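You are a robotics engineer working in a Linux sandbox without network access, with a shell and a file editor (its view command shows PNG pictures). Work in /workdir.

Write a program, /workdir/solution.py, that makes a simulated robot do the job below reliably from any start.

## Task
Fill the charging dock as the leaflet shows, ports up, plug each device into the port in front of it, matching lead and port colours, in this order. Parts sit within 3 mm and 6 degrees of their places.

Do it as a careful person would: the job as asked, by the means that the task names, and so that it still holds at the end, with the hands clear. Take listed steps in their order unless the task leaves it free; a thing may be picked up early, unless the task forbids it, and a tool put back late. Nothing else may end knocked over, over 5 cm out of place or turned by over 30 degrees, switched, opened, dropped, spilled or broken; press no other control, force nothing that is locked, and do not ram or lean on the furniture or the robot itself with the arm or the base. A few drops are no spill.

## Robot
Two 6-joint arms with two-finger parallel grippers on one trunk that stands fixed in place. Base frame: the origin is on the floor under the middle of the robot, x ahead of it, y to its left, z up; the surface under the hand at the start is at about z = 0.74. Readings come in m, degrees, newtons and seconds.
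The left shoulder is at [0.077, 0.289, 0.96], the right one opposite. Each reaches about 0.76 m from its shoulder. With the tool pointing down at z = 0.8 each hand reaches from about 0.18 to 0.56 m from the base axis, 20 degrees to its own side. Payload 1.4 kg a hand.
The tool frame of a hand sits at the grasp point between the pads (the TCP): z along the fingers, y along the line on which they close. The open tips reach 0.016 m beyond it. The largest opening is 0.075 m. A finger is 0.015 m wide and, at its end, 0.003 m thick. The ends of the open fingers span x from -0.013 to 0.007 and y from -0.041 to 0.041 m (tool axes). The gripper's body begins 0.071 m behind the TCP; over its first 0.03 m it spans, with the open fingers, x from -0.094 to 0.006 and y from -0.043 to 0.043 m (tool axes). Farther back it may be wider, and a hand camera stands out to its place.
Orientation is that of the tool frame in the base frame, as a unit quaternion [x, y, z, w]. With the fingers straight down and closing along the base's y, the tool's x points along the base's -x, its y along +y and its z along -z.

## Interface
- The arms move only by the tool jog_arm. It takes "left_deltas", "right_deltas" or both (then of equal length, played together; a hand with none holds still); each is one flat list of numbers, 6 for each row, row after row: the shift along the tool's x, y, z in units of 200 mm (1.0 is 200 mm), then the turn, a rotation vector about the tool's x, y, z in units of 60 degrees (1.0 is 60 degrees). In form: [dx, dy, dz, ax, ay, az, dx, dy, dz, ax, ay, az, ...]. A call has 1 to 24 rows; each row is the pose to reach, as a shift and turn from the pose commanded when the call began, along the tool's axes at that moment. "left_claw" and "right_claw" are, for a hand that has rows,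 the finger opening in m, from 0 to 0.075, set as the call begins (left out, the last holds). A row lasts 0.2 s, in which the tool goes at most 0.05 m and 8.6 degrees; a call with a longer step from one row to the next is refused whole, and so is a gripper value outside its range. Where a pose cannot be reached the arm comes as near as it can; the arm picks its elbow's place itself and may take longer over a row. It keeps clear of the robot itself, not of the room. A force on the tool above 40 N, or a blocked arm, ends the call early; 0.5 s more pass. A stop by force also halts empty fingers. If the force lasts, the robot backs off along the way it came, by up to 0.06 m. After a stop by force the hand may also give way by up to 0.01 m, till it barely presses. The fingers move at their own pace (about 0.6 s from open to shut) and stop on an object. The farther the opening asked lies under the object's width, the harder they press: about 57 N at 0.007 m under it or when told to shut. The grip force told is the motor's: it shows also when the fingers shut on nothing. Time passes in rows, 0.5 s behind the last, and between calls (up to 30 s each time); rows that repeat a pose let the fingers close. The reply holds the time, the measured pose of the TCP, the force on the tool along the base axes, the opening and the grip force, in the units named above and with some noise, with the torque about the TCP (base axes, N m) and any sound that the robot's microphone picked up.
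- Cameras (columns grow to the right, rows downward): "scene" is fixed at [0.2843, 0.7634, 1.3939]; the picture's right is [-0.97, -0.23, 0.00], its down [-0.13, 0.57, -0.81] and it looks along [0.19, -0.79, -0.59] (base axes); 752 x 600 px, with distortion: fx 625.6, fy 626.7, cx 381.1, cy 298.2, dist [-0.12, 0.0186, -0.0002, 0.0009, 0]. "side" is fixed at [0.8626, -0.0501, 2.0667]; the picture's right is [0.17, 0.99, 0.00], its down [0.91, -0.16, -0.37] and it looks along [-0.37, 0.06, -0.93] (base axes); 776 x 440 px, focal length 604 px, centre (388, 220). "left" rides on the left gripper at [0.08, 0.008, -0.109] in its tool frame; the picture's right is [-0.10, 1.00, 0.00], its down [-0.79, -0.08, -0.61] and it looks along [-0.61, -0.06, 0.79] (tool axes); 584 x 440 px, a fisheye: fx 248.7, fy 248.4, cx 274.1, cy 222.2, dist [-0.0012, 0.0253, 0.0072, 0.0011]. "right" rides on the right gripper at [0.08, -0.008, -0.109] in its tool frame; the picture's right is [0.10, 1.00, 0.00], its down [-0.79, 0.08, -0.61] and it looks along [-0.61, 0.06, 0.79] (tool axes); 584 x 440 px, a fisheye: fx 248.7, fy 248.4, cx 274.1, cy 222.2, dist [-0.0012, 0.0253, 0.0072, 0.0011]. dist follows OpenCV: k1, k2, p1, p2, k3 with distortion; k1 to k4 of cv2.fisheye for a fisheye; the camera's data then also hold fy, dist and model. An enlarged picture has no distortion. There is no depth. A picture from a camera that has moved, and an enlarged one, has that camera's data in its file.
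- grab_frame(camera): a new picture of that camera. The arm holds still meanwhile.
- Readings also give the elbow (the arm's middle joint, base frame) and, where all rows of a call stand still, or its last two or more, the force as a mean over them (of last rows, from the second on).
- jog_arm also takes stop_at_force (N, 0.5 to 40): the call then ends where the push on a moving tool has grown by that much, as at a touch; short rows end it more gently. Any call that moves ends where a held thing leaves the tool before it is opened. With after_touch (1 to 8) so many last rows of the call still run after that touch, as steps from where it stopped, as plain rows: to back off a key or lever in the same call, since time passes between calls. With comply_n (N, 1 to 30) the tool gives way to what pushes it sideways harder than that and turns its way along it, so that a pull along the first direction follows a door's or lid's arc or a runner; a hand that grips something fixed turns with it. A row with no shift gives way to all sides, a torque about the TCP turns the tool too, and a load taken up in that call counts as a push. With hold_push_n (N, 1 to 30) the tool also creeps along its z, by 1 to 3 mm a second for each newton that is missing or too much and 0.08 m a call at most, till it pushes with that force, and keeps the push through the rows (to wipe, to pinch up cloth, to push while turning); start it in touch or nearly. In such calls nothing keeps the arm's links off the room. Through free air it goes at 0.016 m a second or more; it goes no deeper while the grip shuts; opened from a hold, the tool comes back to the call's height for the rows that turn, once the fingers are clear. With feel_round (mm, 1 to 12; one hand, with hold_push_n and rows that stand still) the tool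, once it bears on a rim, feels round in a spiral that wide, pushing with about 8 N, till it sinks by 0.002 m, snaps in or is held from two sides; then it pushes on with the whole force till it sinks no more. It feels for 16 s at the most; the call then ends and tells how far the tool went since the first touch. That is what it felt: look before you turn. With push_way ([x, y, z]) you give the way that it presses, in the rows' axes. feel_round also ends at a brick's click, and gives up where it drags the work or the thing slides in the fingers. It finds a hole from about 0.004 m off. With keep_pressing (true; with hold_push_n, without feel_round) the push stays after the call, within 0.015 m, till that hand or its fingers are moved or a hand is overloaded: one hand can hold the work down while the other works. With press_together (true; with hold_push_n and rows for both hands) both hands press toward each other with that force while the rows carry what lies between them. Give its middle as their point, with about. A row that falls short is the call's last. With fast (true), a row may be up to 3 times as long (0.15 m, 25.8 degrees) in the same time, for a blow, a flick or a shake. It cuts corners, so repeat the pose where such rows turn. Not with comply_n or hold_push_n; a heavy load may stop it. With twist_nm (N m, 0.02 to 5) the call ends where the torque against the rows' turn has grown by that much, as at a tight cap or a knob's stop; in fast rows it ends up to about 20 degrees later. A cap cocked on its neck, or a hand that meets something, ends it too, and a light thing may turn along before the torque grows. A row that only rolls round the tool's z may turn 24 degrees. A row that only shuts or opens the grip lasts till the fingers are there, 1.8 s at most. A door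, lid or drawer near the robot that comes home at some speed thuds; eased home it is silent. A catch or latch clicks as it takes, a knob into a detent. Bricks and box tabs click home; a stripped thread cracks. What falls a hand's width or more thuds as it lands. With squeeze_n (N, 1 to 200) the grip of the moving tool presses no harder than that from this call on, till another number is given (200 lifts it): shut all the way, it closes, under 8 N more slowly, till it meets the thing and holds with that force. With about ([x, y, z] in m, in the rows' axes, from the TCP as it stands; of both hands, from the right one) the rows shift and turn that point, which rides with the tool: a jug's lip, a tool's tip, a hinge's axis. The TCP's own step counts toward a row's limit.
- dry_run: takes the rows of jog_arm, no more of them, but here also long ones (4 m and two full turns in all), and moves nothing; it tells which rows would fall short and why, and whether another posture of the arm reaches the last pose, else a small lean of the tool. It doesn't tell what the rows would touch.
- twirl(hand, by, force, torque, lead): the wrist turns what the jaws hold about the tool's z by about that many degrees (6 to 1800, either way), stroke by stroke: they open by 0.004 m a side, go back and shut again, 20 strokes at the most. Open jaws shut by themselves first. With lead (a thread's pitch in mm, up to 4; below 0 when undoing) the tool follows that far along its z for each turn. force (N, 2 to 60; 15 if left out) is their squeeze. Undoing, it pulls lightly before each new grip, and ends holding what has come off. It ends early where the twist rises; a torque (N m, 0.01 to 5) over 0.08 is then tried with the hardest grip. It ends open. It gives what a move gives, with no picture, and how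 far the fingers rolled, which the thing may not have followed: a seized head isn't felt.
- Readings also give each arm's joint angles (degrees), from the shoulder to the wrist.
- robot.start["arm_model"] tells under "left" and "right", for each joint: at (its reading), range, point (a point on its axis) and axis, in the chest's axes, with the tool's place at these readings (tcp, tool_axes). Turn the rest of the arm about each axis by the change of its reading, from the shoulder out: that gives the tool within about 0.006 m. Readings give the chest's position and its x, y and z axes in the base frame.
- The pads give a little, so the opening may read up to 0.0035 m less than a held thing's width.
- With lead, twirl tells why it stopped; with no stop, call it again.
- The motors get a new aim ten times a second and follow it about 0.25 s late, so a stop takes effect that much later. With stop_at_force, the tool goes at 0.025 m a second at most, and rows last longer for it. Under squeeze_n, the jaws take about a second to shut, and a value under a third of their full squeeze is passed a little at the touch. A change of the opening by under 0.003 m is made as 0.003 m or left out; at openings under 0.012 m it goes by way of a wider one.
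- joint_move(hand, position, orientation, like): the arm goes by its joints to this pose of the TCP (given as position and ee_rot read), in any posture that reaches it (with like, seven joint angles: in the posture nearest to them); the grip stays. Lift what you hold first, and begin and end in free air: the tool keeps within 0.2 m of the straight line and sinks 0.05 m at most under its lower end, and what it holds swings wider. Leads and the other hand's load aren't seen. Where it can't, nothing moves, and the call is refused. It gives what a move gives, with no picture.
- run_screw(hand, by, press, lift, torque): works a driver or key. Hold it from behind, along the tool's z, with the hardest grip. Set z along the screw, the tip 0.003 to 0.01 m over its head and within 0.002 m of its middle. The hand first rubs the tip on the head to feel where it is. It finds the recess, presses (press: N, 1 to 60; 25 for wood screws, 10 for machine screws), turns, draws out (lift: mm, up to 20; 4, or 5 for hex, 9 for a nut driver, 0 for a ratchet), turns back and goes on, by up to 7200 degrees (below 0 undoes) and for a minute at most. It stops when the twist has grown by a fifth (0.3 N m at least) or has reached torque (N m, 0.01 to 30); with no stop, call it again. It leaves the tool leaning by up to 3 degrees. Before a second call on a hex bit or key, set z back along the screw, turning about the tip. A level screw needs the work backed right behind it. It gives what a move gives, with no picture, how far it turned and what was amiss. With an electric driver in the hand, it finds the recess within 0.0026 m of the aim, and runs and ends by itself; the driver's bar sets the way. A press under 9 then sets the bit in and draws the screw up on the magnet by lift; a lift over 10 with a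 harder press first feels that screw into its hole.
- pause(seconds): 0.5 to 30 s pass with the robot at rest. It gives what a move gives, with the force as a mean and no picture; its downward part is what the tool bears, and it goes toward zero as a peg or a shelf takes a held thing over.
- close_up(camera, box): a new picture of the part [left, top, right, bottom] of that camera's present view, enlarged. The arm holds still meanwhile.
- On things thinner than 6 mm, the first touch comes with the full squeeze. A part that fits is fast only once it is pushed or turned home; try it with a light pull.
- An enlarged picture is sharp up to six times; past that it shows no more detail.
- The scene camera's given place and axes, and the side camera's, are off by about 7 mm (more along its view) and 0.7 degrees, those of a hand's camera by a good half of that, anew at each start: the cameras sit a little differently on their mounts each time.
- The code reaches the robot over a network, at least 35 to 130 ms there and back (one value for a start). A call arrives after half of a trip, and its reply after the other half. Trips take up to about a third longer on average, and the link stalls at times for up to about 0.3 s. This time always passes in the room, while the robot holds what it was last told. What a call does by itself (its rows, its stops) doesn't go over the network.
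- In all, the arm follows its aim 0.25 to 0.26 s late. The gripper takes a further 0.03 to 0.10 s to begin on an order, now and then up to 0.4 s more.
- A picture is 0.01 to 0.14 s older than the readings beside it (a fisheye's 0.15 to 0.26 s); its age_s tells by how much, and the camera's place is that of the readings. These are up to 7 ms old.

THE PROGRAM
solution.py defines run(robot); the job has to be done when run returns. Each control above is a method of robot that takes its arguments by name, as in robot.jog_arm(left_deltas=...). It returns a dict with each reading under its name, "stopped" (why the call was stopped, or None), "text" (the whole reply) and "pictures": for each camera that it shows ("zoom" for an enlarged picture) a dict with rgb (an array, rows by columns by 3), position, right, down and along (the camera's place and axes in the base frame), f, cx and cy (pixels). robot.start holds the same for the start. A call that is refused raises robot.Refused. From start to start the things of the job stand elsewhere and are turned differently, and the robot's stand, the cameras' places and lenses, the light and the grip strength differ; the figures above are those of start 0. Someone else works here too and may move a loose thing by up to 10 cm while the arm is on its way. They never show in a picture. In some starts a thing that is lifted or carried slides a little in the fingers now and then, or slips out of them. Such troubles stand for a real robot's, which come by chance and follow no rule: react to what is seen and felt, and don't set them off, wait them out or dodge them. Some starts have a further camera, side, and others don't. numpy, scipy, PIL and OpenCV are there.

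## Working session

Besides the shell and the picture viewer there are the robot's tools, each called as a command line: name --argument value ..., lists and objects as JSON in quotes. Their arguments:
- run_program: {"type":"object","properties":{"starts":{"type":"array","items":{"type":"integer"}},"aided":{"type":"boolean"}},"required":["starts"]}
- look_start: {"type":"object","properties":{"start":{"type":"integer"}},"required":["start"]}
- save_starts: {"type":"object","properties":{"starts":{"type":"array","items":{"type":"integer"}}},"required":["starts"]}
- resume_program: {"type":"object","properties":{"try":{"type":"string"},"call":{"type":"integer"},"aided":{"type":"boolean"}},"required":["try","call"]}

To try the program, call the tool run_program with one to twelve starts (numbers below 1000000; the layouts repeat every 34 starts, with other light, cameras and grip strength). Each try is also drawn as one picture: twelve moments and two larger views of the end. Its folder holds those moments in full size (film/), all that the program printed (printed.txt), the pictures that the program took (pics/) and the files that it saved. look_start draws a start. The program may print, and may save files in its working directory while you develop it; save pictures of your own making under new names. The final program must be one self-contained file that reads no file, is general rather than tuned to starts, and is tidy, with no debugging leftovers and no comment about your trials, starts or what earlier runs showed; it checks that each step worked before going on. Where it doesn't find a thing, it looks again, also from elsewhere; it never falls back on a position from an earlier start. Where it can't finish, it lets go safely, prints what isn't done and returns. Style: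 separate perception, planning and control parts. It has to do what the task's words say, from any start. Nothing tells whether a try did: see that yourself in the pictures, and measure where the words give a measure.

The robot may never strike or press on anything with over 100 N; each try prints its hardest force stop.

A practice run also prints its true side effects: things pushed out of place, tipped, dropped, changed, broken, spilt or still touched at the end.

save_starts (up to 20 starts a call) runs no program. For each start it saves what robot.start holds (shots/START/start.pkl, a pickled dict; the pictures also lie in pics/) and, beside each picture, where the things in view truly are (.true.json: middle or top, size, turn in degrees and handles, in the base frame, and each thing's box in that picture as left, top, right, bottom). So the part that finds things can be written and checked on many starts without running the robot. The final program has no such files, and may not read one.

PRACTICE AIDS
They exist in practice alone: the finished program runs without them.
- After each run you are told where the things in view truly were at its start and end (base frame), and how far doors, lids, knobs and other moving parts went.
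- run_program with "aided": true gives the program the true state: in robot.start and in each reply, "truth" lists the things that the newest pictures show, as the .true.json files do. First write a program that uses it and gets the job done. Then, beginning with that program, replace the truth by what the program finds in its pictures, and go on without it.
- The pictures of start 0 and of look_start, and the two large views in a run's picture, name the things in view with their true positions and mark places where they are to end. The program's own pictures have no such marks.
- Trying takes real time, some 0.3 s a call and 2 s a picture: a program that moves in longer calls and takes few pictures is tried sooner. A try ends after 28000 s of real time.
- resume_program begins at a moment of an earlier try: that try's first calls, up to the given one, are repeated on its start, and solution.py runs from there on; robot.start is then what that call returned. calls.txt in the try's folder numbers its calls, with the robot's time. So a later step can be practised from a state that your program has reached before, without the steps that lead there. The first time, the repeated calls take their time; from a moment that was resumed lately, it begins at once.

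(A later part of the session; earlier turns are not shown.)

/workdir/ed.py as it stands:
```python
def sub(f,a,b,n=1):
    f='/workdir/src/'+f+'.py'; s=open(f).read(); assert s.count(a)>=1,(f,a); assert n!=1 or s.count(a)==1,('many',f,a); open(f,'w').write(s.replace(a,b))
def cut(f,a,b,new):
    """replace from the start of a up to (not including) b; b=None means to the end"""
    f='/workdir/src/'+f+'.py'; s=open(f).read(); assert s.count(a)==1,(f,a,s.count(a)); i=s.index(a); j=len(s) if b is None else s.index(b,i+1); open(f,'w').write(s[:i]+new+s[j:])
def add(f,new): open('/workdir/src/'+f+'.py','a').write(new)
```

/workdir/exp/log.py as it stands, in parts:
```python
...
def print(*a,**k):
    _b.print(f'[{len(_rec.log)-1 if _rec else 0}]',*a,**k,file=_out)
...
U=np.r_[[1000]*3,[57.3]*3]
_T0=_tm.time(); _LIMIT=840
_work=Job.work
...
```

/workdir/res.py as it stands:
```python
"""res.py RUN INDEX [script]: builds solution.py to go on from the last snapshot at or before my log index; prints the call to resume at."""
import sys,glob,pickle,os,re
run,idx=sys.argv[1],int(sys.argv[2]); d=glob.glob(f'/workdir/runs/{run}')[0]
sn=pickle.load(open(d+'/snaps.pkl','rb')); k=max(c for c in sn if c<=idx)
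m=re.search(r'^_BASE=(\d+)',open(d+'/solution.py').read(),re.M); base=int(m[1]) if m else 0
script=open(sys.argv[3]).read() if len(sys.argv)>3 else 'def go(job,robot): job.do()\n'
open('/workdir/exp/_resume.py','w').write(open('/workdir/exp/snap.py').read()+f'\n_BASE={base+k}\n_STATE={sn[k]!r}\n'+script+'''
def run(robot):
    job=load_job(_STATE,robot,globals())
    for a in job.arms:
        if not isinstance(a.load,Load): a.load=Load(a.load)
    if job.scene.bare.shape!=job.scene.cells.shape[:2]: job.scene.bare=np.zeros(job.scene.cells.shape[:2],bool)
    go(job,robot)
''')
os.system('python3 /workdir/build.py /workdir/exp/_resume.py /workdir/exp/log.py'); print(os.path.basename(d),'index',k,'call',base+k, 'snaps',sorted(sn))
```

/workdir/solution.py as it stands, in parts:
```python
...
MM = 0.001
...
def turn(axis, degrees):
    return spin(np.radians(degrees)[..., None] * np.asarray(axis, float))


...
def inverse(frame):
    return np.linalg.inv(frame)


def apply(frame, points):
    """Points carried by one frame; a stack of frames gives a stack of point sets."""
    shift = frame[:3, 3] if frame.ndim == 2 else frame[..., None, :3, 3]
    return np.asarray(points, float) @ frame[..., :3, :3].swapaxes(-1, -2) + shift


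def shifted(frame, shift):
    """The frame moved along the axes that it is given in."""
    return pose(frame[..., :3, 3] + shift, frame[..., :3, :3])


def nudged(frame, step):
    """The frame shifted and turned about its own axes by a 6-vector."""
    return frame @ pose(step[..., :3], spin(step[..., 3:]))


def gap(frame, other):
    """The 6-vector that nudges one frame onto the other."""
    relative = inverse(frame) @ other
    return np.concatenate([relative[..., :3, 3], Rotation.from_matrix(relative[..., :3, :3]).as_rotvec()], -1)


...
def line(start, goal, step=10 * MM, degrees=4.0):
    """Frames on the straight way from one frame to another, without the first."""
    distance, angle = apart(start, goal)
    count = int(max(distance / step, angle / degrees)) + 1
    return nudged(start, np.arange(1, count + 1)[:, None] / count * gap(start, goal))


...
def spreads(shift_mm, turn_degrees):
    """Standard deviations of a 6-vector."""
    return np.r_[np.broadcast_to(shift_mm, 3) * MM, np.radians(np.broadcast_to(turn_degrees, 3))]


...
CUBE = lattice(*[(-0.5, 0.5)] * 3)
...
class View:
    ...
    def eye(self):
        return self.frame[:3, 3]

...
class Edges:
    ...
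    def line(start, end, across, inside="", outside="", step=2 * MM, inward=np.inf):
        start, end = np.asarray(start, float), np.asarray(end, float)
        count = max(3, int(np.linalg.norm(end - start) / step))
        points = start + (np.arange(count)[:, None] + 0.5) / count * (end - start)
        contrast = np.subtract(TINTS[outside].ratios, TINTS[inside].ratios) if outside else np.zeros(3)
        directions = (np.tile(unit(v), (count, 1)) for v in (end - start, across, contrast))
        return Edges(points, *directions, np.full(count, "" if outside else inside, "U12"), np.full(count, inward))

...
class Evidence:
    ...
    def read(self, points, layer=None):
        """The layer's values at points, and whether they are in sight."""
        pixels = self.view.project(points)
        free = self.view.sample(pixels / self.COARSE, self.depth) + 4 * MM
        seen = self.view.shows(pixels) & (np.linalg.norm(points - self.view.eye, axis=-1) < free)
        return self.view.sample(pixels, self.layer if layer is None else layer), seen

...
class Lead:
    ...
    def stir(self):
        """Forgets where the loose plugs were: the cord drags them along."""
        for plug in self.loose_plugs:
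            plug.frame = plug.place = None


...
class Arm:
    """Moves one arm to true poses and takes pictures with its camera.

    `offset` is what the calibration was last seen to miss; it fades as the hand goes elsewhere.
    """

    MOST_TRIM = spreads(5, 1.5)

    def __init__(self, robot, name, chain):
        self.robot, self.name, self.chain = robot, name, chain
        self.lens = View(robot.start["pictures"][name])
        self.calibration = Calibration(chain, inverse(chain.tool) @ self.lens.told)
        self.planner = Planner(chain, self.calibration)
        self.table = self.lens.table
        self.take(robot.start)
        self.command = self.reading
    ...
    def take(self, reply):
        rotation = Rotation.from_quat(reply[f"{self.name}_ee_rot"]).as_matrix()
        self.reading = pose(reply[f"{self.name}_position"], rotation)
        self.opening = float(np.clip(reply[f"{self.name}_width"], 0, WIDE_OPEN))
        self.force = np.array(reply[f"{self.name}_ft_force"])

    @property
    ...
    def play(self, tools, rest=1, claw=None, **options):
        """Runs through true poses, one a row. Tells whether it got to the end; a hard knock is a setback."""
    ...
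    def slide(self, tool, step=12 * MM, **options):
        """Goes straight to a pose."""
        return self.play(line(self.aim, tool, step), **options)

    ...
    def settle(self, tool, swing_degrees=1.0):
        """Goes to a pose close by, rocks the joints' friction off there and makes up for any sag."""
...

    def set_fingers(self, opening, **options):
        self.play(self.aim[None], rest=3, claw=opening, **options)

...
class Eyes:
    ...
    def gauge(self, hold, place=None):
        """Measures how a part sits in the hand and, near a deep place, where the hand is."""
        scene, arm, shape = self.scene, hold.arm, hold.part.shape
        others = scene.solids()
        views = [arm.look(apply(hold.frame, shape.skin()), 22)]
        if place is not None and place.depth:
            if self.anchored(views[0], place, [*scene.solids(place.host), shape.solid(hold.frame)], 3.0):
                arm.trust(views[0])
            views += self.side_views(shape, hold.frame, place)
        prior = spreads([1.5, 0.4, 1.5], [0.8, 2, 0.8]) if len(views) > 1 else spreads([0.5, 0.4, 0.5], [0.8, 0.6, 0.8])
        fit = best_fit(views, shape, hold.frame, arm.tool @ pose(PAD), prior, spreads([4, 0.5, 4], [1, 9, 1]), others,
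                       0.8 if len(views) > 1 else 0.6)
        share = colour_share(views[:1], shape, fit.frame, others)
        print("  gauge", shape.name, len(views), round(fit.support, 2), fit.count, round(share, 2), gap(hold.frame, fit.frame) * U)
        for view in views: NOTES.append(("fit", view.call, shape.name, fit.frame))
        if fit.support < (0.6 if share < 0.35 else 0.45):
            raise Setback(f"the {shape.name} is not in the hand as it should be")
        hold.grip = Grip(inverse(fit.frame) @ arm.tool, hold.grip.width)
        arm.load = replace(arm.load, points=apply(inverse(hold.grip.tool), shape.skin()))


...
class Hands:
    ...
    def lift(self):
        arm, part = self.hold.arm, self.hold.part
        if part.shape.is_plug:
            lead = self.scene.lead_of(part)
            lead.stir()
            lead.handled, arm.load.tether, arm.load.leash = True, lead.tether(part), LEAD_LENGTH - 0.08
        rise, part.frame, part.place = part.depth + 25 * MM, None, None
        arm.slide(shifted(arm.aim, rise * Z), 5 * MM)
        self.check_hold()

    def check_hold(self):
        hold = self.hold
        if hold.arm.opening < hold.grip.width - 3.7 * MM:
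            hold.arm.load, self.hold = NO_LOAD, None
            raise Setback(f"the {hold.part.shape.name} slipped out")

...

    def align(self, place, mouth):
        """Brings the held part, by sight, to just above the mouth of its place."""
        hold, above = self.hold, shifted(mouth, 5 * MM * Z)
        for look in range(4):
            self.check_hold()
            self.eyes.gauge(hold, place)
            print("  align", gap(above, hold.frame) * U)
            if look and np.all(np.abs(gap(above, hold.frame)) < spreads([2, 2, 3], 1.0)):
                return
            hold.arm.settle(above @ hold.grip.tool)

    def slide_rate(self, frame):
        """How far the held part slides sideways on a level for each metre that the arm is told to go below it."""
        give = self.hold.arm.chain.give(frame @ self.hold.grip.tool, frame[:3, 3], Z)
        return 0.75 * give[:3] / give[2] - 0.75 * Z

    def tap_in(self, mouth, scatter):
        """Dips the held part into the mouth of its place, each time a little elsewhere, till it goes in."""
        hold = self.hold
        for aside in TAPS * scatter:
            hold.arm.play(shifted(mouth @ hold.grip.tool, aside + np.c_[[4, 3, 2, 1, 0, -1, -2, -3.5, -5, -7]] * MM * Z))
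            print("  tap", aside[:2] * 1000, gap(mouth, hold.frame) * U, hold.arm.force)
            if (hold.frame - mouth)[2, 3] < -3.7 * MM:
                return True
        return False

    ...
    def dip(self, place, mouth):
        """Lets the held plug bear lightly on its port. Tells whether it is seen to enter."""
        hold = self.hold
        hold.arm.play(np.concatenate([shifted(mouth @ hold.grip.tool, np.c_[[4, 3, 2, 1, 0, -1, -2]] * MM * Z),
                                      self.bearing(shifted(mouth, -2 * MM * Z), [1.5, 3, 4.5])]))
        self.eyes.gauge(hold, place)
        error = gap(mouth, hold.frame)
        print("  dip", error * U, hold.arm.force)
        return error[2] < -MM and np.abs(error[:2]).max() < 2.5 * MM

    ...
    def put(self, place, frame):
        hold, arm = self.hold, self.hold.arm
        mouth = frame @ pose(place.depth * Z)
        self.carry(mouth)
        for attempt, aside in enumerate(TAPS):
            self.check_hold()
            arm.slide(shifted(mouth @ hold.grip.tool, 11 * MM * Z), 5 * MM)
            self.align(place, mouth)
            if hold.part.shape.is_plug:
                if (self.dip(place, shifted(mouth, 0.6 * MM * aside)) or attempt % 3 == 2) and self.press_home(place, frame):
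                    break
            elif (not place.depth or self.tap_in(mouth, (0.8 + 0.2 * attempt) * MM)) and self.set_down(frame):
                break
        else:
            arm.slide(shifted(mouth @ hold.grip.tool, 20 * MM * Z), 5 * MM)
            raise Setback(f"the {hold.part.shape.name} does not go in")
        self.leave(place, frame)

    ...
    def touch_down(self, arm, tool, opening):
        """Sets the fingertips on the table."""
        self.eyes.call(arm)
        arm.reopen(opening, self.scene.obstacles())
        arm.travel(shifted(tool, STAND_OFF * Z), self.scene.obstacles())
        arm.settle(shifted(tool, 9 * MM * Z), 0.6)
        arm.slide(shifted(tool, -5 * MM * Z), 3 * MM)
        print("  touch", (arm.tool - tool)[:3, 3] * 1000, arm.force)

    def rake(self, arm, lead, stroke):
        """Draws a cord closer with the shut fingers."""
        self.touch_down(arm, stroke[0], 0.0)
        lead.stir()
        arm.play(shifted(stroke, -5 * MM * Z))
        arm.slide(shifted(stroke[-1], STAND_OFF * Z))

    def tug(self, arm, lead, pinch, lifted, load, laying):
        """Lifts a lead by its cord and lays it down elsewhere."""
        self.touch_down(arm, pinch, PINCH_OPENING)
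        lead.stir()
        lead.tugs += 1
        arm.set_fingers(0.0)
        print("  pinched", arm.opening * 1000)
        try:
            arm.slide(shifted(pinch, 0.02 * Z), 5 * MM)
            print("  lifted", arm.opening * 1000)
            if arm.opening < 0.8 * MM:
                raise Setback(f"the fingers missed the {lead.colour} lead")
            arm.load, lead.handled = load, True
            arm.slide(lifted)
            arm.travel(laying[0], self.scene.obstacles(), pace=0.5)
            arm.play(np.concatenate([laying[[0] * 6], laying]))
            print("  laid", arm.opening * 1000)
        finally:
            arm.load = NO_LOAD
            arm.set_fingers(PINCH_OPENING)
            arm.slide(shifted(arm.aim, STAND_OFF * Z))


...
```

```bash
cd /workdir && cat src/50_kin.py src/52_calib.py src/56_grip.py
```

```text
# ======================================================================
# Planning: the arm's kinematics
# ======================================================================

JOINTS = [0, 1, 3, 4, 5, 6]
JOINT_STIFFNESS = np.array([300.0, 330.0, 330.0, 22.0, 22.0, 20.0])
DOWN = np.diag([-1.0, 1.0, -1.0])


def hand_rotation(yaw=0.0, tilt=0.0):
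    """Fingers down and camera toward the robot, then tilted fingers-forward, then yawed."""
    return turn(Z, yaw) @ turn(-Y, tilt) @ DOWN


class Chain:
    """Forward and inverse kinematics of one arm. Angles are in degrees."""

    def __init__(self, model, chest):
        self.home = np.array(model["at"])[JOINTS]
        self.limits = np.array(model["range"])[JOINTS]
        self.points = apply(chest, np.array(model["point"])[JOINTS])
        self.axes = unit(np.array(model["axis"])[JOINTS] @ chest[:3, :3].T)
        self.tool = chest @ pose(model["tcp"], Rotation.from_matrix(np.array(model["tool_axes"]).T).as_matrix())
        self.twists = pose(np.cross(self.points, self.axes), cross_matrix(self.axes)) - np.diag([0, 0, 0, 1])
        self.side = np.sign(self.points[0, 1])
        base, shoulder, elbow, wrist, knuckle, flange = self.points
        crossing = flange + self.axes[5] * np.dot(knuckle - flange, self.axes[5])
        self.crossing = np.r_[apply(inverse(self.tool), crossing), 1]
        self.root = np.r_[base[:2], shoulder[2]]
        self.lengths = np.linalg.norm([shoulder - self.root, elbow - shoulder, wrist - elbow, crossing - wrist], axis=1)
        self.zero = np.zeros(6)
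        self.zero = self.home - self.solve(self.tool)[0]

    def links(self, angles):
        """Points and axes of the joints, and the pose of the tool."""
        changes = np.radians(angles - self.home)[..., None, None]
        steps = np.eye(4) + np.sin(changes) * self.twists + (1 - np.cos(changes)) * (self.twists @ self.twists)
        frames = np.stack(list(itertools.accumulate(np.moveaxis(steps, -3, 0), np.matmul)), -3)
        points = dot(frames[..., :3, :3], self.points[:, None]) + frames[..., :3, 3]
        return points, dot(frames[..., :3, :3], self.axes[:, None]), frames[..., 5, :, :] @ self.tool

    def forward(self, angles):
        return self.links(angles)[2]

    def solve(self, tool):
        """Joint angles for a tool pose, and how many metres are left before the arm is stretched."""
        offset, upper, lower, drop = self.lengths
        crossing = (tool @ self.crossing)[..., :3] - self.root
        bearing = np.arctan2(crossing[..., 1], crossing[..., 0])
        out = unit(crossing * (1, 1, 0))
        tool_x, tool_y, tool_z = (tool[..., :3, k] for k in range(3))
        pitch = np.arctan2(dot(tool_z, out), tool_z[..., 2]) % (2 * np.pi)
        swing = np.arcsin(np.clip(dot(tool_z, np.cross(Z, out)), -1, 1))
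        hinge = np.cos(pitch)[..., None] * out - np.sin(pitch)[..., None] * Z
        roll = np.arctan2(dot(hinge, tool_y), dot(hinge, tool_x))
        far = dot(crossing, out) - offset - drop * np.sin(pitch)
        high = crossing[..., 2] - drop * np.cos(pitch)
        span = np.hypot(far, high)
        bend = np.arccos(np.clip((span ** 2 - upper ** 2 - lower ** 2) / (2 * upper * lower), -1, 1))
        lean = np.arctan2(far, high) - np.arctan2(lower * np.sin(bend), upper + lower * np.cos(bend))
        angles = [-self.side * bearing, lean, bend, pitch - lean - bend, self.side * swing, self.side * roll]
        return np.degrees(np.stack(angles, -1)) + self.zero, upper + lower - span

    def give(self, tool, point, force):
        """How a point of the hand shifts and turns, in base axes, under a force there."""
        points, axes, _ = self.links(self.solve(tool)[0])
        rates = np.c_[np.cross(axes, point - points), axes]
        return (rates[:, :3] @ force / JOINT_STIFFNESS) @ rates

    def slack(self, tool):
        """Room to the nearest limit: degrees of a joint, or millimetres of stretch."""
        angles, spare = self.solve(tool)
        return np.minimum(np.minimum(angles - self.limits[:, 0], self.limits[:, 1] - angles).min(-1), spare / MM)


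def chains_of(start):
    chest = pose(start["chest position"], Rotation.from_matrix(np.array(start["chest axes"]).T).as_matrix())
    return {hand: Chain(start["arm_model"][hand], chest) for hand in ("left", "right")}


class Calibration:
    """Learns, from sightings of the dock, where a hand truly is for a given reading.

    It estimates the seat of the camera, the seat of the arm, and each joint's zero and sag.
    """

    PRIOR = np.r_[spreads(4, 0.45), spreads(8, [1.0, 1.2, 0.5]), np.radians([0.8, 0.8, 1.2, 2, 2, 2.5]),
                  np.radians([1e-3, 0.1, 0.2, 0.4, 0.8, 0.5])]
    WOBBLE = spreads(0.45, 0.1)
    LINK_MIDDLES = np.array([[0, 0.5, 0.5, 0, 0, 0], [0, 0, 0.5, 0.5, 0, 0], [0, 0, 0, 0, 1, 0]])
    HAND_MIDDLES = np.array([(-0.044, 0, -0.16), (-0.04, 0, -0.1)])
    BORNE = np.triu(np.ones((6, 5)), -1) * [1.0, 0.9, 0.45, 0.4, 0.6]

    def __init__(self, chain, nominal_mount):
        self.chain, self.nominal_mount = chain, nominal_mount
        self.values = np.zeros(len(self.PRIOR))
        self.covariance = np.diag(self.PRIOR ** 2)
        self.sightings, self.seats = [], []

    @property
    def mount(self):
        """The camera's pose in the tool frame."""
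        return nudged(self.nominal_mount, self.values[:6])

    def posture(self, reading):
        """The joint angles behind a reading, and the torques that the arm's weight puts on them."""
        angles = self.chain.solve(reading)[0]
        points, axes, tool = self.chain.links(angles)
        places = np.concatenate([self.LINK_MIDDLES @ points, apply(tool, self.HAND_MIDDLES)], -2)
        levers = np.cross(places[..., None, :, :] - points[..., None, :], -9.81 * Z)
        torques = dot(dot(levers, axes[..., None, :]), self.BORNE)
        return angles, torques, inverse(tool) @ reading

    def bent(self, posture):
        """Points and axes of the joints, and the pose of the tool, as they truly are."""
        angles, torques, remainder = posture
        root = pose(self.chain.root)
        seat = nudged(root, self.values[6:12]) @ inverse(root)
        points, axes, tool = self.chain.links(angles + np.degrees(self.values[12:18] + self.values[18:] * torques))
        return apply(seat, points), axes @ seat[:3, :3].T, seat @ tool @ remainder

    def true_tool(self, reading):
        return self.bent(self.posture(reading))[2]

    def reading_for(self, tool):
        reading = tool
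        for _ in range(3):
            reading = reading @ inverse(self.true_tool(reading)) @ tool
        return reading

    def camera_and_slopes(self, posture):
        points, axes, tool = self.bent(posture)
        camera = tool @ self.mount
        joints = np.vstack([np.cross(axes, camera[:3, 3] - points) @ camera[:3, :3], axes @ camera[:3, :3]])
        joints = np.hstack([joints[:6], joints[6:]]).T
        return camera, np.hstack([np.eye(6), adjoint(inverse(camera) @ pose(self.chain.root)), joints, joints * posture[1]])

    def add_sighting(self, reading, camera, dock, information):
        """Takes in a camera pose that was measured against the dock."""
        carry = adjoint(inverse(camera) @ dock)
        noise = carry @ np.linalg.inv(information + np.diag(spreads(100, 30) ** -2)) @ carry.T
        self.sightings.append((self.posture(reading), camera, np.linalg.inv(noise + np.diag(self.WOBBLE ** 2))))
        self.refit(3 if len(self.sightings) < 8 else 1)

    def add_seat(self, mount, information):
        """Takes in a camera seat that was measured against the fingers."""
        self.seats.append((mount, information))
        self.refit(2)

    def refit(self, rounds):
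        for _ in range(rounds):
            normal = np.diag(self.PRIOR ** -2.0)
            pull = -normal @ self.values
            for mount, information in self.seats:
                normal[:6, :6] += information
                pull[:6] += information @ gap(self.mount, mount)
            for posture, measured, information in self.sightings:
                camera, slopes = self.camera_and_slopes(posture)
                error = gap(camera, measured)
                expected = np.linalg.inv(information) + slopes @ self.covariance @ slopes.T
                trust = 1 / (1 + (error @ np.linalg.solve(expected, error) / 40) ** 2)
                normal += trust * slopes.T @ information @ slopes
                pull += trust * slopes.T @ information @ error
            self.values = self.values + np.linalg.solve(normal, pull)
        self.covariance = np.linalg.inv(normal)



# ======================================================================
# Planning: grips and the way of a part to its goal
# ======================================================================

PAD = np.array([0, 0, 8 * MM])
FINGERTIP = np.array([(-5, 0, 15.5), (6, 0, 15.5)]) * MM
HALF_TURNS = pose(rotation=turn(Z, np.array([0.0, 180.0])))
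STAND_OFF = 35 * MM
GRIP_PLAYS, RELEASE_PLAY = (16 * MM, 7 * MM), 7 * MM
PINCH_OPENING = 13 * MM


@dataclass
class Grip:
    """The tool's pose in a part's frame, and the part's width between the pads."""
    tool: np.ndarray
    width: float
    fee: float = 0.0

    def opening(self, play):
        return min(self.width + play, WIDE_OPEN)

    def rolled(self, shape):
        """The same grip on a plug that has rolled a quarter turn between the fingers."""
        return Grip(pose(rotation=turn(Z, 90)) @ self.tool, shape.size[:2].sum() - self.width)

    def closed_at(self, tool):
        """The grip that results when the fingers close at another pose, and square the part up between them."""
        closing = self.tool[:3, 1]
        pad = apply(tool, PAD)
        rotation = spin(np.cross(tool[:3, 1], closing)) @ tool[:3, :3]
        return replace(self, tool=pose(pad - closing * (pad @ closing) - rotation @ PAD, rotation))


def grips_of(shape, standing):
    """Grips on a part's upper end, and on its middle if it doesn't stand. The steep ones take it when it lies."""
    tilts = (0, 25, 53) if shape.is_plug else (-45, -25, -12, 0, 10, 20, 30, 40, 53)
    tilts += () if standing else (-135, -112, -90, -68, 70, 90, 110, 127)
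    grips = []
    for yaw, tilt in itertools.product((0, 90, 180, 270), tilts):
        rotation, forward = hand_rotation(yaw, tilt), turn(Z, yaw) @ X * np.sign(tilt)
        height = shape.size[2] - min(14 * MM, 0.35 * shape.size[2]) if abs(tilt) < 60 else shape.body.centre[2]
        point = height * Z - rotation @ PAD
        if abs(tilt) > 42:
            beyond = np.max((point + FINGERTIP @ rotation.T) @ forward) - np.abs(forward) @ shape.size / 2 + 1.2 * MM
            point = point - max(beyond, 0) * forward
        edgewise = yaw % 180 == 90
        fee = 1.5 * edgewise + 0.5 * (tilt < 0) + (abs(tilt - 15) / 50 if abs(tilt) < 60 else abs(abs(tilt) - 90) / 80)
        grips.append(Grip(pose(point, rotation), shape.size[1 - edgewise], fee))
    return grips


def way_out(frames, tools):
    """The direction in which open fingers leave a part: backward if it stands, upward if it lies."""
    closing = tools[..., :3, 1]
    return np.where(np.abs(frames[..., 2, 2:3]) > 0.8, -tools[..., :3, 2], unit(Z - closing * closing[..., 2:]))


class Itinerary:
    """The cheapest chain of grips, and of up to `relays` stopovers, by which the arms bring a part to a goal."""

    MOVE_FEE = 4.0

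    def __init__(self, part, goals, stopovers, relays, planners, obstacles):
        self.part, self.planners, self.obstacles = part, planners, obstacles
        self.places = goals + stopovers
        self.ways = list(itertools.product(range(len(planners)), grips_of(part.shape, part.standing)))
        self.fees = np.array([place.fee for place in self.places])
        self.to_go = np.where(np.arange(len(self.places)) < len(goals), self.fees, np.inf)
        self.known_efforts = np.full((len(self.ways), len(self.places)), np.nan)
        for _ in range(relays):
            for way, onward in enumerate([self.onward(way) for way in range(len(self.ways))]):
                better = self.fees + onward < self.to_go
                self.to_go[better] = np.minimum(self.to_go[better], self.fees[better] + self.efforts(way, better) + onward)

    def efforts(self, way, chosen):
        """The efforts of one hand and grip at some of the places."""
        missing = np.flatnonzero(chosen & np.isnan(self.known_efforts[way]))
        if len(missing):
            self.known_efforts[way, missing] = self.efforts_at([self.places[k] for k in missing], *self.ways[way], RELEASE_PLAY).min(1)
        return self.known_efforts[way, chosen]

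    def onward(self, way):
        """What is left to pay once the part is held by one hand and grip."""
        useful = np.isfinite(self.to_go)
        return self.MOVE_FEE + np.min(self.efforts(way, useful) + self.to_go[useful], initial=np.inf)

    def efforts_at(self, places, hand, grip, play):
        """How awkward a grip is at each place, either way round; infinite where it can't be done."""
        planner = self.planners[hand]
        frames = np.array([place.frame for place in places])[:, None] @ HALF_TURNS
        rises = np.array([place.depth + 25 * MM for place in places])[:, None, None] * Z
        tools = frames @ grip.tool
        poses = np.array([tools, shifted(tools, rises), shifted(tools, STAND_OFF * way_out(frames, tools))])
        steep = tools[..., 2, 2] < np.array([[-0.5 if place.depth else 0] for place in places])
        slack, hopeful = np.zeros(tools.shape[:2]), steep & (planner.chain.slack(tools) > -15)
        if hopeful.any():
            slack[hopeful] = planner.slack(poses[:, hopeful]).min(0)
        efforts, reached = np.full(slack.shape, np.inf), slack > 3
        if reached.any():
            room = planner.clearance(poses[:, reached].reshape(-1, 4, 4), self.obstacles, (grip.width, grip.opening(play)))
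            room = np.maximum(room.reshape(3, -1).min(0), 0) / MM
            eyes = (tools[reached] @ planner.calibration.mount)[:, :3, 3]
            hidden = ~in_sight(eyes, (frames[..., :3, 3] + rises - 22 * MM * Z)[reached], self.obstacles, 0.0)
            efforts[reached] = np.where(room > 0.3, grip.fee + 8 / slack[reached] + 2 / (1 + room) + hidden, np.inf)
        return efforts

    def best_grip(self):
        """The cost of the whole way from where the part is, and the hand, grip and play to begin it with."""
        here, best = [Place(self.part.grip_frame, self.part.depth)], (np.inf, None, None, None)
        for (way, (hand, grip)), play in itertools.product(enumerate(self.ways), GRIP_PLAYS):
            costs = self.efforts_at(here, hand, grip, play)[0] + 12 * MM / play
            if costs.min() + self.MOVE_FEE < best[0] and costs.min() + self.onward(way) < best[0]:
                best = costs.min() + self.onward(way), hand, Grip(HALF_TURNS[costs.argmin()] @ grip.tool, grip.width), play
        return best

    def best_place(self, hand, grip):
        """The cost of the rest of the way with the part held in some grip, the next place, and its pose there."""
        costs = self.efforts_at(self.places, hand, grip, RELEASE_PLAY) + np.minimum(self.to_go, 100 + self.fees)[:, None]
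        index, half_turn = np.unravel_index(costs.argmin(), costs.shape)
        return costs.min(), self.places[index], self.places[index].frame @ HALF_TURNS[half_turn]
```

```bash
cd /workdir && cat src/54_plan.py src/36_fit.py; cat sm.py
```

```text
# ======================================================================
# Planning: keeping clear
# ======================================================================

@dataclass
class Load:
    """What a hand carries: points in the tool frame, a length of lead that hangs down, and where a lead is tied."""
    points: np.ndarray
    hanging: float = 0.0
    tether: np.ndarray = None
    leash: float = 0.0


NO_LOAD = Load(np.zeros((0, 3)))


def hand_spheres(openings):
    """Centres and radii of spheres that cover the hand at one or more openings, with least to spare at the fingertips."""
    groups = []
    for z, opening in itertools.product((15.5, 11, 6, 0, -6, -12, -19, -27, -35, -44, -53, -62, -71), np.ravel(openings)):
        points = np.vstack(finger_section(z, opening, 3 + int((16 - z) / 12)))
        groups.append((points / MM, np.clip((10 - z) / 12, 0, 5)))
    groups += [(lattice((-80, -56, -32, -8), (-36, -12, 12, 36), [-86]), 22), (lattice([-44], [0], (-120, -150, -185)), 40),
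               (lattice(range(0, 80, 13), (-5, 5), [-118]), 10), (lattice([87], (-9, 9), [-118]), 19)]
    return (np.vstack([points for points, _ in groups]) * MM,
            np.concatenate([np.full(len(points), radius) for points, radius in groups]) * MM)


class Planner:
    """Tests poses of one arm against the things around it and finds ways between them."""

    MARGIN = 16 * MM
    EFFORT = np.array([1.0, 0.8, 0.6, 0.5, 0.5, 0.35])

    def __init__(self, chain, calibration):
        self.chain, self.calibration = chain, calibration
        self.random = np.random.default_rng(0)

    def slack(self, tools):
        return self.chain.slack(self.calibration.reading_for(tools))

    def clearance(self, tools, solids, opening, load=NO_LOAD):
        """How far the arm and its load stay from the table and the solids, for a stack of poses."""
        hand, radii = hand_spheres(opening)
        joints, axes, _ = self.chain.links(self.chain.solve(tools)[0])
        forearm = joints[:, 2:3] + np.linspace(0.4, 1, 4)[:, None] * (joints[:, 3:4] - joints[:, 2:3])
        motor = (tools @ self.chain.crossing)[:, None, :3] + 0.06 * self.chain.side * axes[:, 4:5]
        lead = tools[:, None, :3, 3] - np.arange(load.hanging - 0.025, 0, -0.02)[:, None] * Z
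        centres = np.concatenate([apply(tools, np.vstack([hand, load.points])), forearm, motor, lead], 1)
        radii = np.r_[radii, np.zeros(len(load.points)), np.full(5, 0.047), np.full(lead.shape[1], 0.025)]
        radii = np.broadcast_to(radii, centres.shape[:2])
        room = centres[..., 2] - TABLE_Z - radii
        for solid in solids:
            low, high = solid.corners.min(0), solid.corners.max(0)
            near = np.maximum(low - centres, centres - high).max(-1) < radii + 2 * self.MARGIN
            room[near] = np.minimum(room[near], solid.distance(centres[near]) - radii[near])
        if load.tether is not None:
            room[:, 0] = np.minimum(room[:, 0], load.leash - np.linalg.norm(tools[:, :3, 3] - load.tether, axis=1))
        return np.minimum(room.min(1), 2 * self.MARGIN)

    def sweep(self, start, goal, step, degrees):
        """Tool poses on the straight way between two sets of joint angles, without the first."""
        coarse = self.chain.forward(np.linspace(start, goal, 13))
        distance, angle = apart(coarse[:-1], coarse[1:])
        count = int(12 * max(distance.max() / step, angle.max() / degrees)) + 1
        return self.chain.forward(np.linspace(start, goal, count + 1)[1:])

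    def route(self, start, goal, solids, opening, load=NO_LOAD):
        """Joint angles of the corners of a free way between two tool poses."""
        ends = np.array([start, goal])
        tight = self.clearance(ends, solids, opening, load)
        end_angles, end_slack = self.chain.solve(ends)[0], self.slack(ends).min()

        def free(a, b):
            tools = self.sweep(a, b, 12 * MM, 4.0)
            reach = [distance + 0.002 * angle for distance, angle in (apart(end, tools) for end in ends)]
            needed = np.minimum(self.MARGIN, np.min(tight[:, None] + 0.15 * np.array(reach), 0)) - 1.5 * MM
            return (self.slack(tools).min() > min(1.0, end_slack - 0.5)
                    and np.all(self.clearance(tools, solids, opening, load) > needed))

        if self.slack(goal) < 0:
            raise Setback("a pose is out of reach")
        if free(*end_angles):
            return end_angles
        for scatter in (0.6, 1.0, 1.5, 1.5):
            nodes = np.vstack([end_angles, self.stopovers(ends, scatter, solids, opening, load)])
            cost = np.linalg.norm((nodes[:, None] - nodes) * self.EFFORT, axis=-1) + 8.0
            cost[0, 1] = cost[1, 0] = 0
            known = set()
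            for _ in range(120):
                lengths, before = dijkstra(cost, indices=1, return_predecessors=True)
                if np.isinf(lengths[0]):
                    break
                path = [0]
                while path[-1] != 1:
                    path.append(before[path[-1]])
                for a, b in zip(path, path[1:]):
                    if (a, b) not in known and not free(nodes[a], nodes[b]):
                        cost[a, b] = cost[b, a] = 0
                        break
                    known.add((a, b))
                else:
                    return nodes[path]
        raise Setback("no free way for the arm")

    def stopovers(self, ends, scatter, solids, opening, load):
        """Free postures above both ends of a way and around its middle."""
        lifts = lattice((0, -0.03, -0.07), [0], (0.025, 0.05, 0.09, 0.14))
        above = np.concatenate([shifted(end, lifts) for end in ends])
        a, b = self.chain.solve(ends)[0]
        angles = a + self.random.random((260, 1)) * (b - a)
        angles += scatter * (self.random.normal(size=(260, 6)) * (8, 12, 14, 18, 10, 18) + (0, -10, 0, -8, 0, 0))
        tools = np.concatenate([above, self.chain.forward(np.clip(angles, *self.chain.limits.T))])
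        tools = tools[self.slack(tools) > 3]
        return self.chain.solve(tools[self.clearance(tools, solids, opening, load) > self.MARGIN][:70])[0]

    def viewpoints(self, target, distances, solids, opening, elevation):
        """Free tool poses from which the camera looks down on a point, ahead of the fingers."""
        count = 2500
        draw = lambda low, high: self.random.uniform(low, high, count)
        bearing = heading(target - self.chain.root)
        rotations = turn(Z, bearing) @ turn(X, draw(-30, 30)) @ hand_rotation(draw(-85, 85) - 0.4 * bearing, draw(-20, 55))
        sights = dot(rotations, (turn(-Y, draw(-2, 22)) @ Z)[:, None])
        eyes = target - sights * draw(*distances)[:, None]
        tools = pose(eyes - rotations @ self.calibration.mount[:3, 3], rotations)
        tools = tools[(self.slack(tools) > 7) & (-sights[:, 2] > np.sin(np.radians(elevation)))][:400]
        return tools[self.clearance(tools, solids, opening) > self.MARGIN] if len(tools) else tools


# ======================================================================
# Perception: measuring a part whose pose is roughly known
# ======================================================================

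FINE_REACHES = (4 * MM, 3 * MM, 2 * MM, 1.2 * MM, 0.8 * MM)
WIDE_REACHES = (11 * MM, 7 * MM, *FINE_REACHES)


def fit_part(views, shape, guess, pivot, prior, others, reaches=FINE_REACHES):
    """Fits a part's edges. `prior` tells how far it may shift and turn along the axes of the `pivot` frame."""
    inside = inverse(pivot) @ guess
    fit = fit_pose(views, lambda view, frame: shape_edges(shape, view, frame @ inside, others).placed(inside),
                   pivot, prior, reaches)
    carry = adjoint(inside)
    return Fit(fit.frame @ inside, carry.T @ fit.information @ carry, fit.support, fit.count)


def best_fit(views, shape, guess, pivot, prior, slack, others, enough):
    """Fits a part near its guessed pose. Unless that has `enough` support, climbs on in steps as long as `slack`."""
    best, inside = fit_part(views, shape, guess, pivot, prior, others, FINE_REACHES[1:]), inverse(pivot) @ guess
    to_beat = best.support + 0.1
    for attempt, step in enumerate(np.random.default_rng(0).normal(size=(20, 6)) * slack):
        if best.support > (0.86 if attempt else enough):
            break
        start = nudged(best.frame @ inverse(inside), step * (attempt > 0))
        fit = fit_part(views, shape, start @ inside, start, slack, others, WIDE_REACHES[min(attempt, 1):])
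        if fit.support > to_beat and fit.count > 0.9 * best.count:
            best, to_beat = fit, fit.support + 0.03
    return best


def port_up(view, shape, frame, others):
    """A device's pose, turned end for end if the view shows that its port is at the other end."""
    ends = frame, frame @ pose(shape.size[2] * Z, turn(X, 180))
    for end, other_end in (ends, ends[::-1]):
        rim = socket_edges(shape)
        points = apply(end, rim.points)
        if unit(view.eye - points[0]) @ end[:3, 2] > 0.4 and view.sees(points, others).all():
            found = match_edges(view, rim, end, 2.5 * MM, faintest=9.0)
            return end if len(found.points) > 0.4 * found.sought else other_end
    return frame


def colour_share(views, shape, frame, others):
    """How much of what the views show of a part's place has the part's colour."""
    block = shape.body
    points = apply(frame, block.centre + lattice(*[(-0.3, -0.1, 0.1, 0.3)] * 3) * block.size)
    ratios = np.vstack([view.sample(view.project(points[view.sees(points, others)])) / view.table for view in views])
    return float(np.mean(likeness(ratios, block.tint) > 0.08 + likeness(ratios, "table"))) if len(ratios) else 0.0


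def anchor(view, edges, others, shift_mm):
    """Moves a view so that edges of known place show where they belong. Tells whether that worked."""
    edges = edges[view.sees(edges.points, others)]
    if len(edges.points) < 25:
        return False
    middle = pose(edges.points.mean(0))
    model = edges.placed(inverse(middle))
    fit = fit_pose([view], lambda *_: model, middle, spreads(shift_mm, 0.15 * shift_mm), (2.2 * shift_mm * MM, *FINE_REACHES))
    print("   anchor", round(fit.support, 2), fit.count, gap(middle, fit.frame) * U)
    if fit.support > 0.5:
        view.frame = middle @ inverse(fit.frame) @ view.frame
    return fit.support > 0.5
import sys,re
# compact story of a try: python3 sm.py RUN [from_call] [to_call] [extra words]
run=sys.argv[1]; a=int(sys.argv[2]) if len(sys.argv)>2 else 0; b=int(sys.argv[3]) if len(sys.argv)>3 else 99999; extra=sys.argv[4:]
out=[]; taps=0
for ln in open(f'runs/{run}/out.txt'):
    m=re.match(r'\[(\d+)\]\s+(\S+)(.*)',ln)
    if not m:
        if 'Error' in ln or 'File' in ln: out.append('\n'+ln.rstrip())
        continue
    c,w,rest=int(m[1]),m[2],re.sub(r'\s+',' ',m[3])
    if not a<=c<=b: continue
    if w in extra or 'all' in extra: out.append(f'\n[{c}] {w}{rest[:130]}')
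    elif w=='PICK': out.append(f'\n[{c}] PICK{re.sub(r"(\d)\.\d*(?=[ \]])",r"\1",rest)[:60]}')
    elif w=='PUT': out.append(' PUT'+(' goal' if 'True' in rest else ' relay'))
    elif w=='tap': out.append(' t')
    elif w=='align': out.append(' a')
    elif w=='down': out.append(' d'+rest.replace('[',' ').split()[2])
    elif w=='measure': x=re.search(r'([\d.]+) \d+ ([\d.]+) \[',rest); out.append(f' m{x[1]}/{x[2]}')
    elif w.isupper(): out.append(f'\n[{c}] {w}{rest[:130]}')
print(''.join(out))
```

```bash
cd /workdir && cp -r src src_ctx7 && cat > e1.py <<'EOF'
from ed import *
sub('70_arm','''        self.force = np.array(reply[f"{self.name}_ft_force"])
''','''        self.force, self.squeeze = np.array(reply[f"{self.name}_ft_force"]), reply[f"{self.name}_finger_force"]
''')
sub('70_arm','''    def set_fingers(self, opening, **options):''','''    def make_up(self, point=np.eye(4), shares=1.0):
        """Adds to the coming moves what a frame on the hand lags behind its aim, but for the last bit of its turn."""
        lag = gap(self.command @ point, self.reading @ point)
        lag -= np.clip(lag, -self.NEGLIGIBLE, self.NEGLIGIBLE)
        self.command = nudged(self.command @ point, lag * shares) @ inverse(point)

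    def set_fingers(self, opening, **options):''')
sub('70_arm','''    MOST_TRIM = spreads(5, 1.5)
''','''    MOST_TRIM, NEGLIGIBLE = spreads(5, 1.5), spreads(0, 0.3)
''')
cut('80_hands','    def align(self','    def slide_rate','''    def hover(self, frame):
        """Brings the held part to a little above a pose, from higher up, so that the joints' friction acts one way."""
        arm, tools = self.hold.arm, shifted(frame @ self.hold.grip.tool, np.c_[[15, 15, 13, 11, 9]] * MM * Z)
        arm.play(np.concatenate([line(arm.aim, tools[0], 6 * MM), tools[1:]]))

    def align(self, place, mouth):
        """Looks at the held part above the mouth of its place till two looks agree."""
        for look in range(4):
            self.hover(mouth)
            self.check_hold()
            expected = self.hold.frame
            self.eyes.gauge(self.hold, place)
            print("  align", gap(mouth, self.hold.frame) * U)
            if look and np.all(np.abs(gap(expected, self.hold.frame)) < spreads([1, 1, 1.5], 1.0)):
                return

    def home_in(self, mouth):
        """Lowers the held part to just above a pose in small steps, each of which makes up for the lag of the last."""
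        hold = self.hold
        self.hover(mouth)
        for step, height in enumerate([7, 5.5, 4, 3] + [2] * 6):
            if step > 4 and np.abs(gap(mouth, hold.frame)[:2]).max() < 0.3 * MM:
                break
            hold.arm.make_up(inverse(hold.grip.tool), np.array([1, 1, step < 5, 1, 1, 1]))
            hold.arm.slide(shifted(mouth @ hold.grip.tool, height * MM * Z))
            print("  home", gap(mouth, hold.frame) * U, hold.arm.force)

''')
sub('80_hands','''            hold.arm.play(shifted(mouth @ hold.grip.tool, aside + np.c_[[4, 3, 2, 1, 0, -1, -2, -3.5, -5, -7]] * MM * Z))
''','''            self.home_in(shifted(mouth, aside))
            hold.arm.play(shifted(mouth @ hold.grip.tool, aside + np.c_[[1, 0, -1, -2, -3.5, -5, -6]] * MM * Z))
''')
sub('80_hands','''        hold.arm.play(np.concatenate([shifted(mouth @ hold.grip.tool, np.c_[[4, 3, 2, 1, 0, -1, -2]] * MM * Z),''','''        self.home_in(mouth)
        hold.arm.play(np.concatenate([shifted(mouth @ hold.grip.tool, np.c_[[1, 0, -1, -2]] * MM * Z),''')
sub('80_hands','''            self.check_hold()
            arm.slide(shifted(mouth @ hold.grip.tool, 11 * MM * Z), 5 * MM)
            self.align(place, mouth)''','''            self.align(place, mouth)''')
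sub('80_hands','''        arm.settle(shifted(tool, 9 * MM * Z), 0.6)
        arm.slide(shifted(tool, -5 * MM * Z), 3 * MM)
        print("  touch", (arm.tool - tool)[:3, 3] * 1000, arm.force)
''','''        arm.slide(shifted(tool, 18 * MM * Z), 6 * MM)
        for height in (13, 9):
            arm.make_up()
            arm.slide(shifted(tool, height * MM * Z), 3 * MM)
        free = arm.force[2]
        for height in range(1, -16, -3):
            arm.slide(shifted(tool, height * MM * Z), 3 * MM)
            print("  touch", height, (arm.tool - tool)[:3, 3] * 1000, arm.force, free)
            if arm.force[2] > free + 6:
                break
        return height * MM
''')
sub('80_hands','"""Sets the fingertips on the table."""','"""Sets the fingertips on the table by feel. Tells how far above the pose the arm then aims."""')
sub('80_hands','''        self.touch_down(arm, stroke[0], 0.0)
        lead.stir()
        arm.play(shifted(stroke, -5 * MM * Z))''','''        height = self.touch_down(arm, stroke[0], 0.0)
        lead.stir()
        arm.play(shifted(stroke, (height + MM) * Z))''')
sub('80_hands','print("  pinched", arm.opening * 1000)','print("  pinched", arm.opening * 1000, arm.squeeze)')
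sub('80_hands','print("  lifted", arm.opening * 1000)','print("  lifted", arm.opening * 1000, arm.squeeze); arm.look(apply(arm.tool, CUBE * 0.05))')
sub('80_hands','print("  laid", arm.opening * 1000)','print("  laid", arm.opening * 1000, arm.squeeze)')
sub('72_eyes','if fit.support < (0.6 if share < 0.35 else 0.45):','if fit.support < (0.6 if share < 0.35 and not shape.is_plug else 0.45):')
EOF
python3 e1.py && sed -i 's/_LIMIT=840/_LIMIT=1100/' exp/log.py && python3 res.py 018_start20 421 && python3 -c "import ast;ast.parse(open('solution.py').read())"
```

```text
018_start20 index 421 call 421 snaps [66, 74, 86, 95, 108, 116, 157, 165, 193, 200, 213, 224, 238, 246, 258, 265, 285, 294, 308, 338, 366, 394, 401, 421]
```

resume_program --try "018_start20" --call 421

```text
start 20: the program ran to its end; ended at 1082 s after 191 calls; force stops 0; side effects: cd red lead c is still touched; picture: runs/021_start20/film.png
truly, at the start (base frame, m): dock divider middle [0.424, 0.295, 0.775], turned -118.0 degrees; dock divider middle [0.408, 0.263, 0.775], turned -118.0 degrees; dock divider middle [0.391, 0.231, 0.775], turned -118.0 degrees; dock divider middle [0.374, 0.199, 0.775], turned -118.0 degrees; dock divider middle [0.358, 0.167, 0.775], turned -118.0 degrees; small phone middle [0.341, 0.135, 0.807], turned -118.0 degrees; big battery pack middle [0.553, 0.284, 0.792], turned 154.0 degrees; slim battery pack middle [0.558, 0.49, 0.786], turned -166.0 degrees; pocket speaker middle [0.652, 0.027, 0.78], turned 17.0 degrees; short red lead middle [0.257, -0.26, 0.742]; wide red plug middle [0.286, -0.163, 0.744], turned -27.0 degrees; narrow red plug middle [0.319, -0.181, 0.744], turned -27.0 degrees; short white lead middle [0.666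, -0.224, 0.742]; wide white plug middle [0.646, -0.124, 0.744], turned 1.0 degrees; narrow white plug middle [0.684, -0.125, 0.744], turned 1.0 degrees; short blue lead middle [0.465, -0.346, 0.742]
truly, at the end (base frame, m): dock divider middle [0.502, -0.113, 0.79], turned -90.0 degrees; dock divider middle [0.502, -0.057, 0.79], turned -90.0 degrees; dock divider middle [0.502, -0.001, 0.79], turned -90.0 degrees; dock divider middle [0.502, 0.056, 0.79], turned -91.0 degrees; dock divider middle [0.502, 0.112, 0.79], turned 90.0 degrees; small phone middle [0.502, 0.084, 0.816], turned -90.0 degrees; big battery pack middle [0.502, 0.028, 0.806], turned 90.0 degrees; slim battery pack middle [0.503, -0.028, 0.8], turned 91.0 degrees; pocket speaker middle [0.501, -0.085, 0.794], turned -90.0 degrees; short red lead middle [0.323, -0.49, 0.859]; wide red plug middle [0.406, -0.399, 0.747], turned -46.0 degrees; narrow red plug middle [0.24, -0.526, 0.98], turned 147.0 degrees; short white lead middle [0.666, -0.224, 0.742]; wide white plug middle [0.646, -0.124, 0.744], turned 1.0 degrees; narrow white plug middle [0.684, -0.125, 0.744], turned 1.0 degrees; short blue lead middle [0.466, -0.351, 0.742]
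[ 234.65 -100.    743.75]
[189] ASIDE narrow red plug inf [ 234.65 -100.    743.75]
[191] Not in place: narrow red plug, wide white plug, narrow white plug, wide blue plug, narrow blue plug, wide yellow plug, narrow yellow plug
[191] real 342 cpu 51
```

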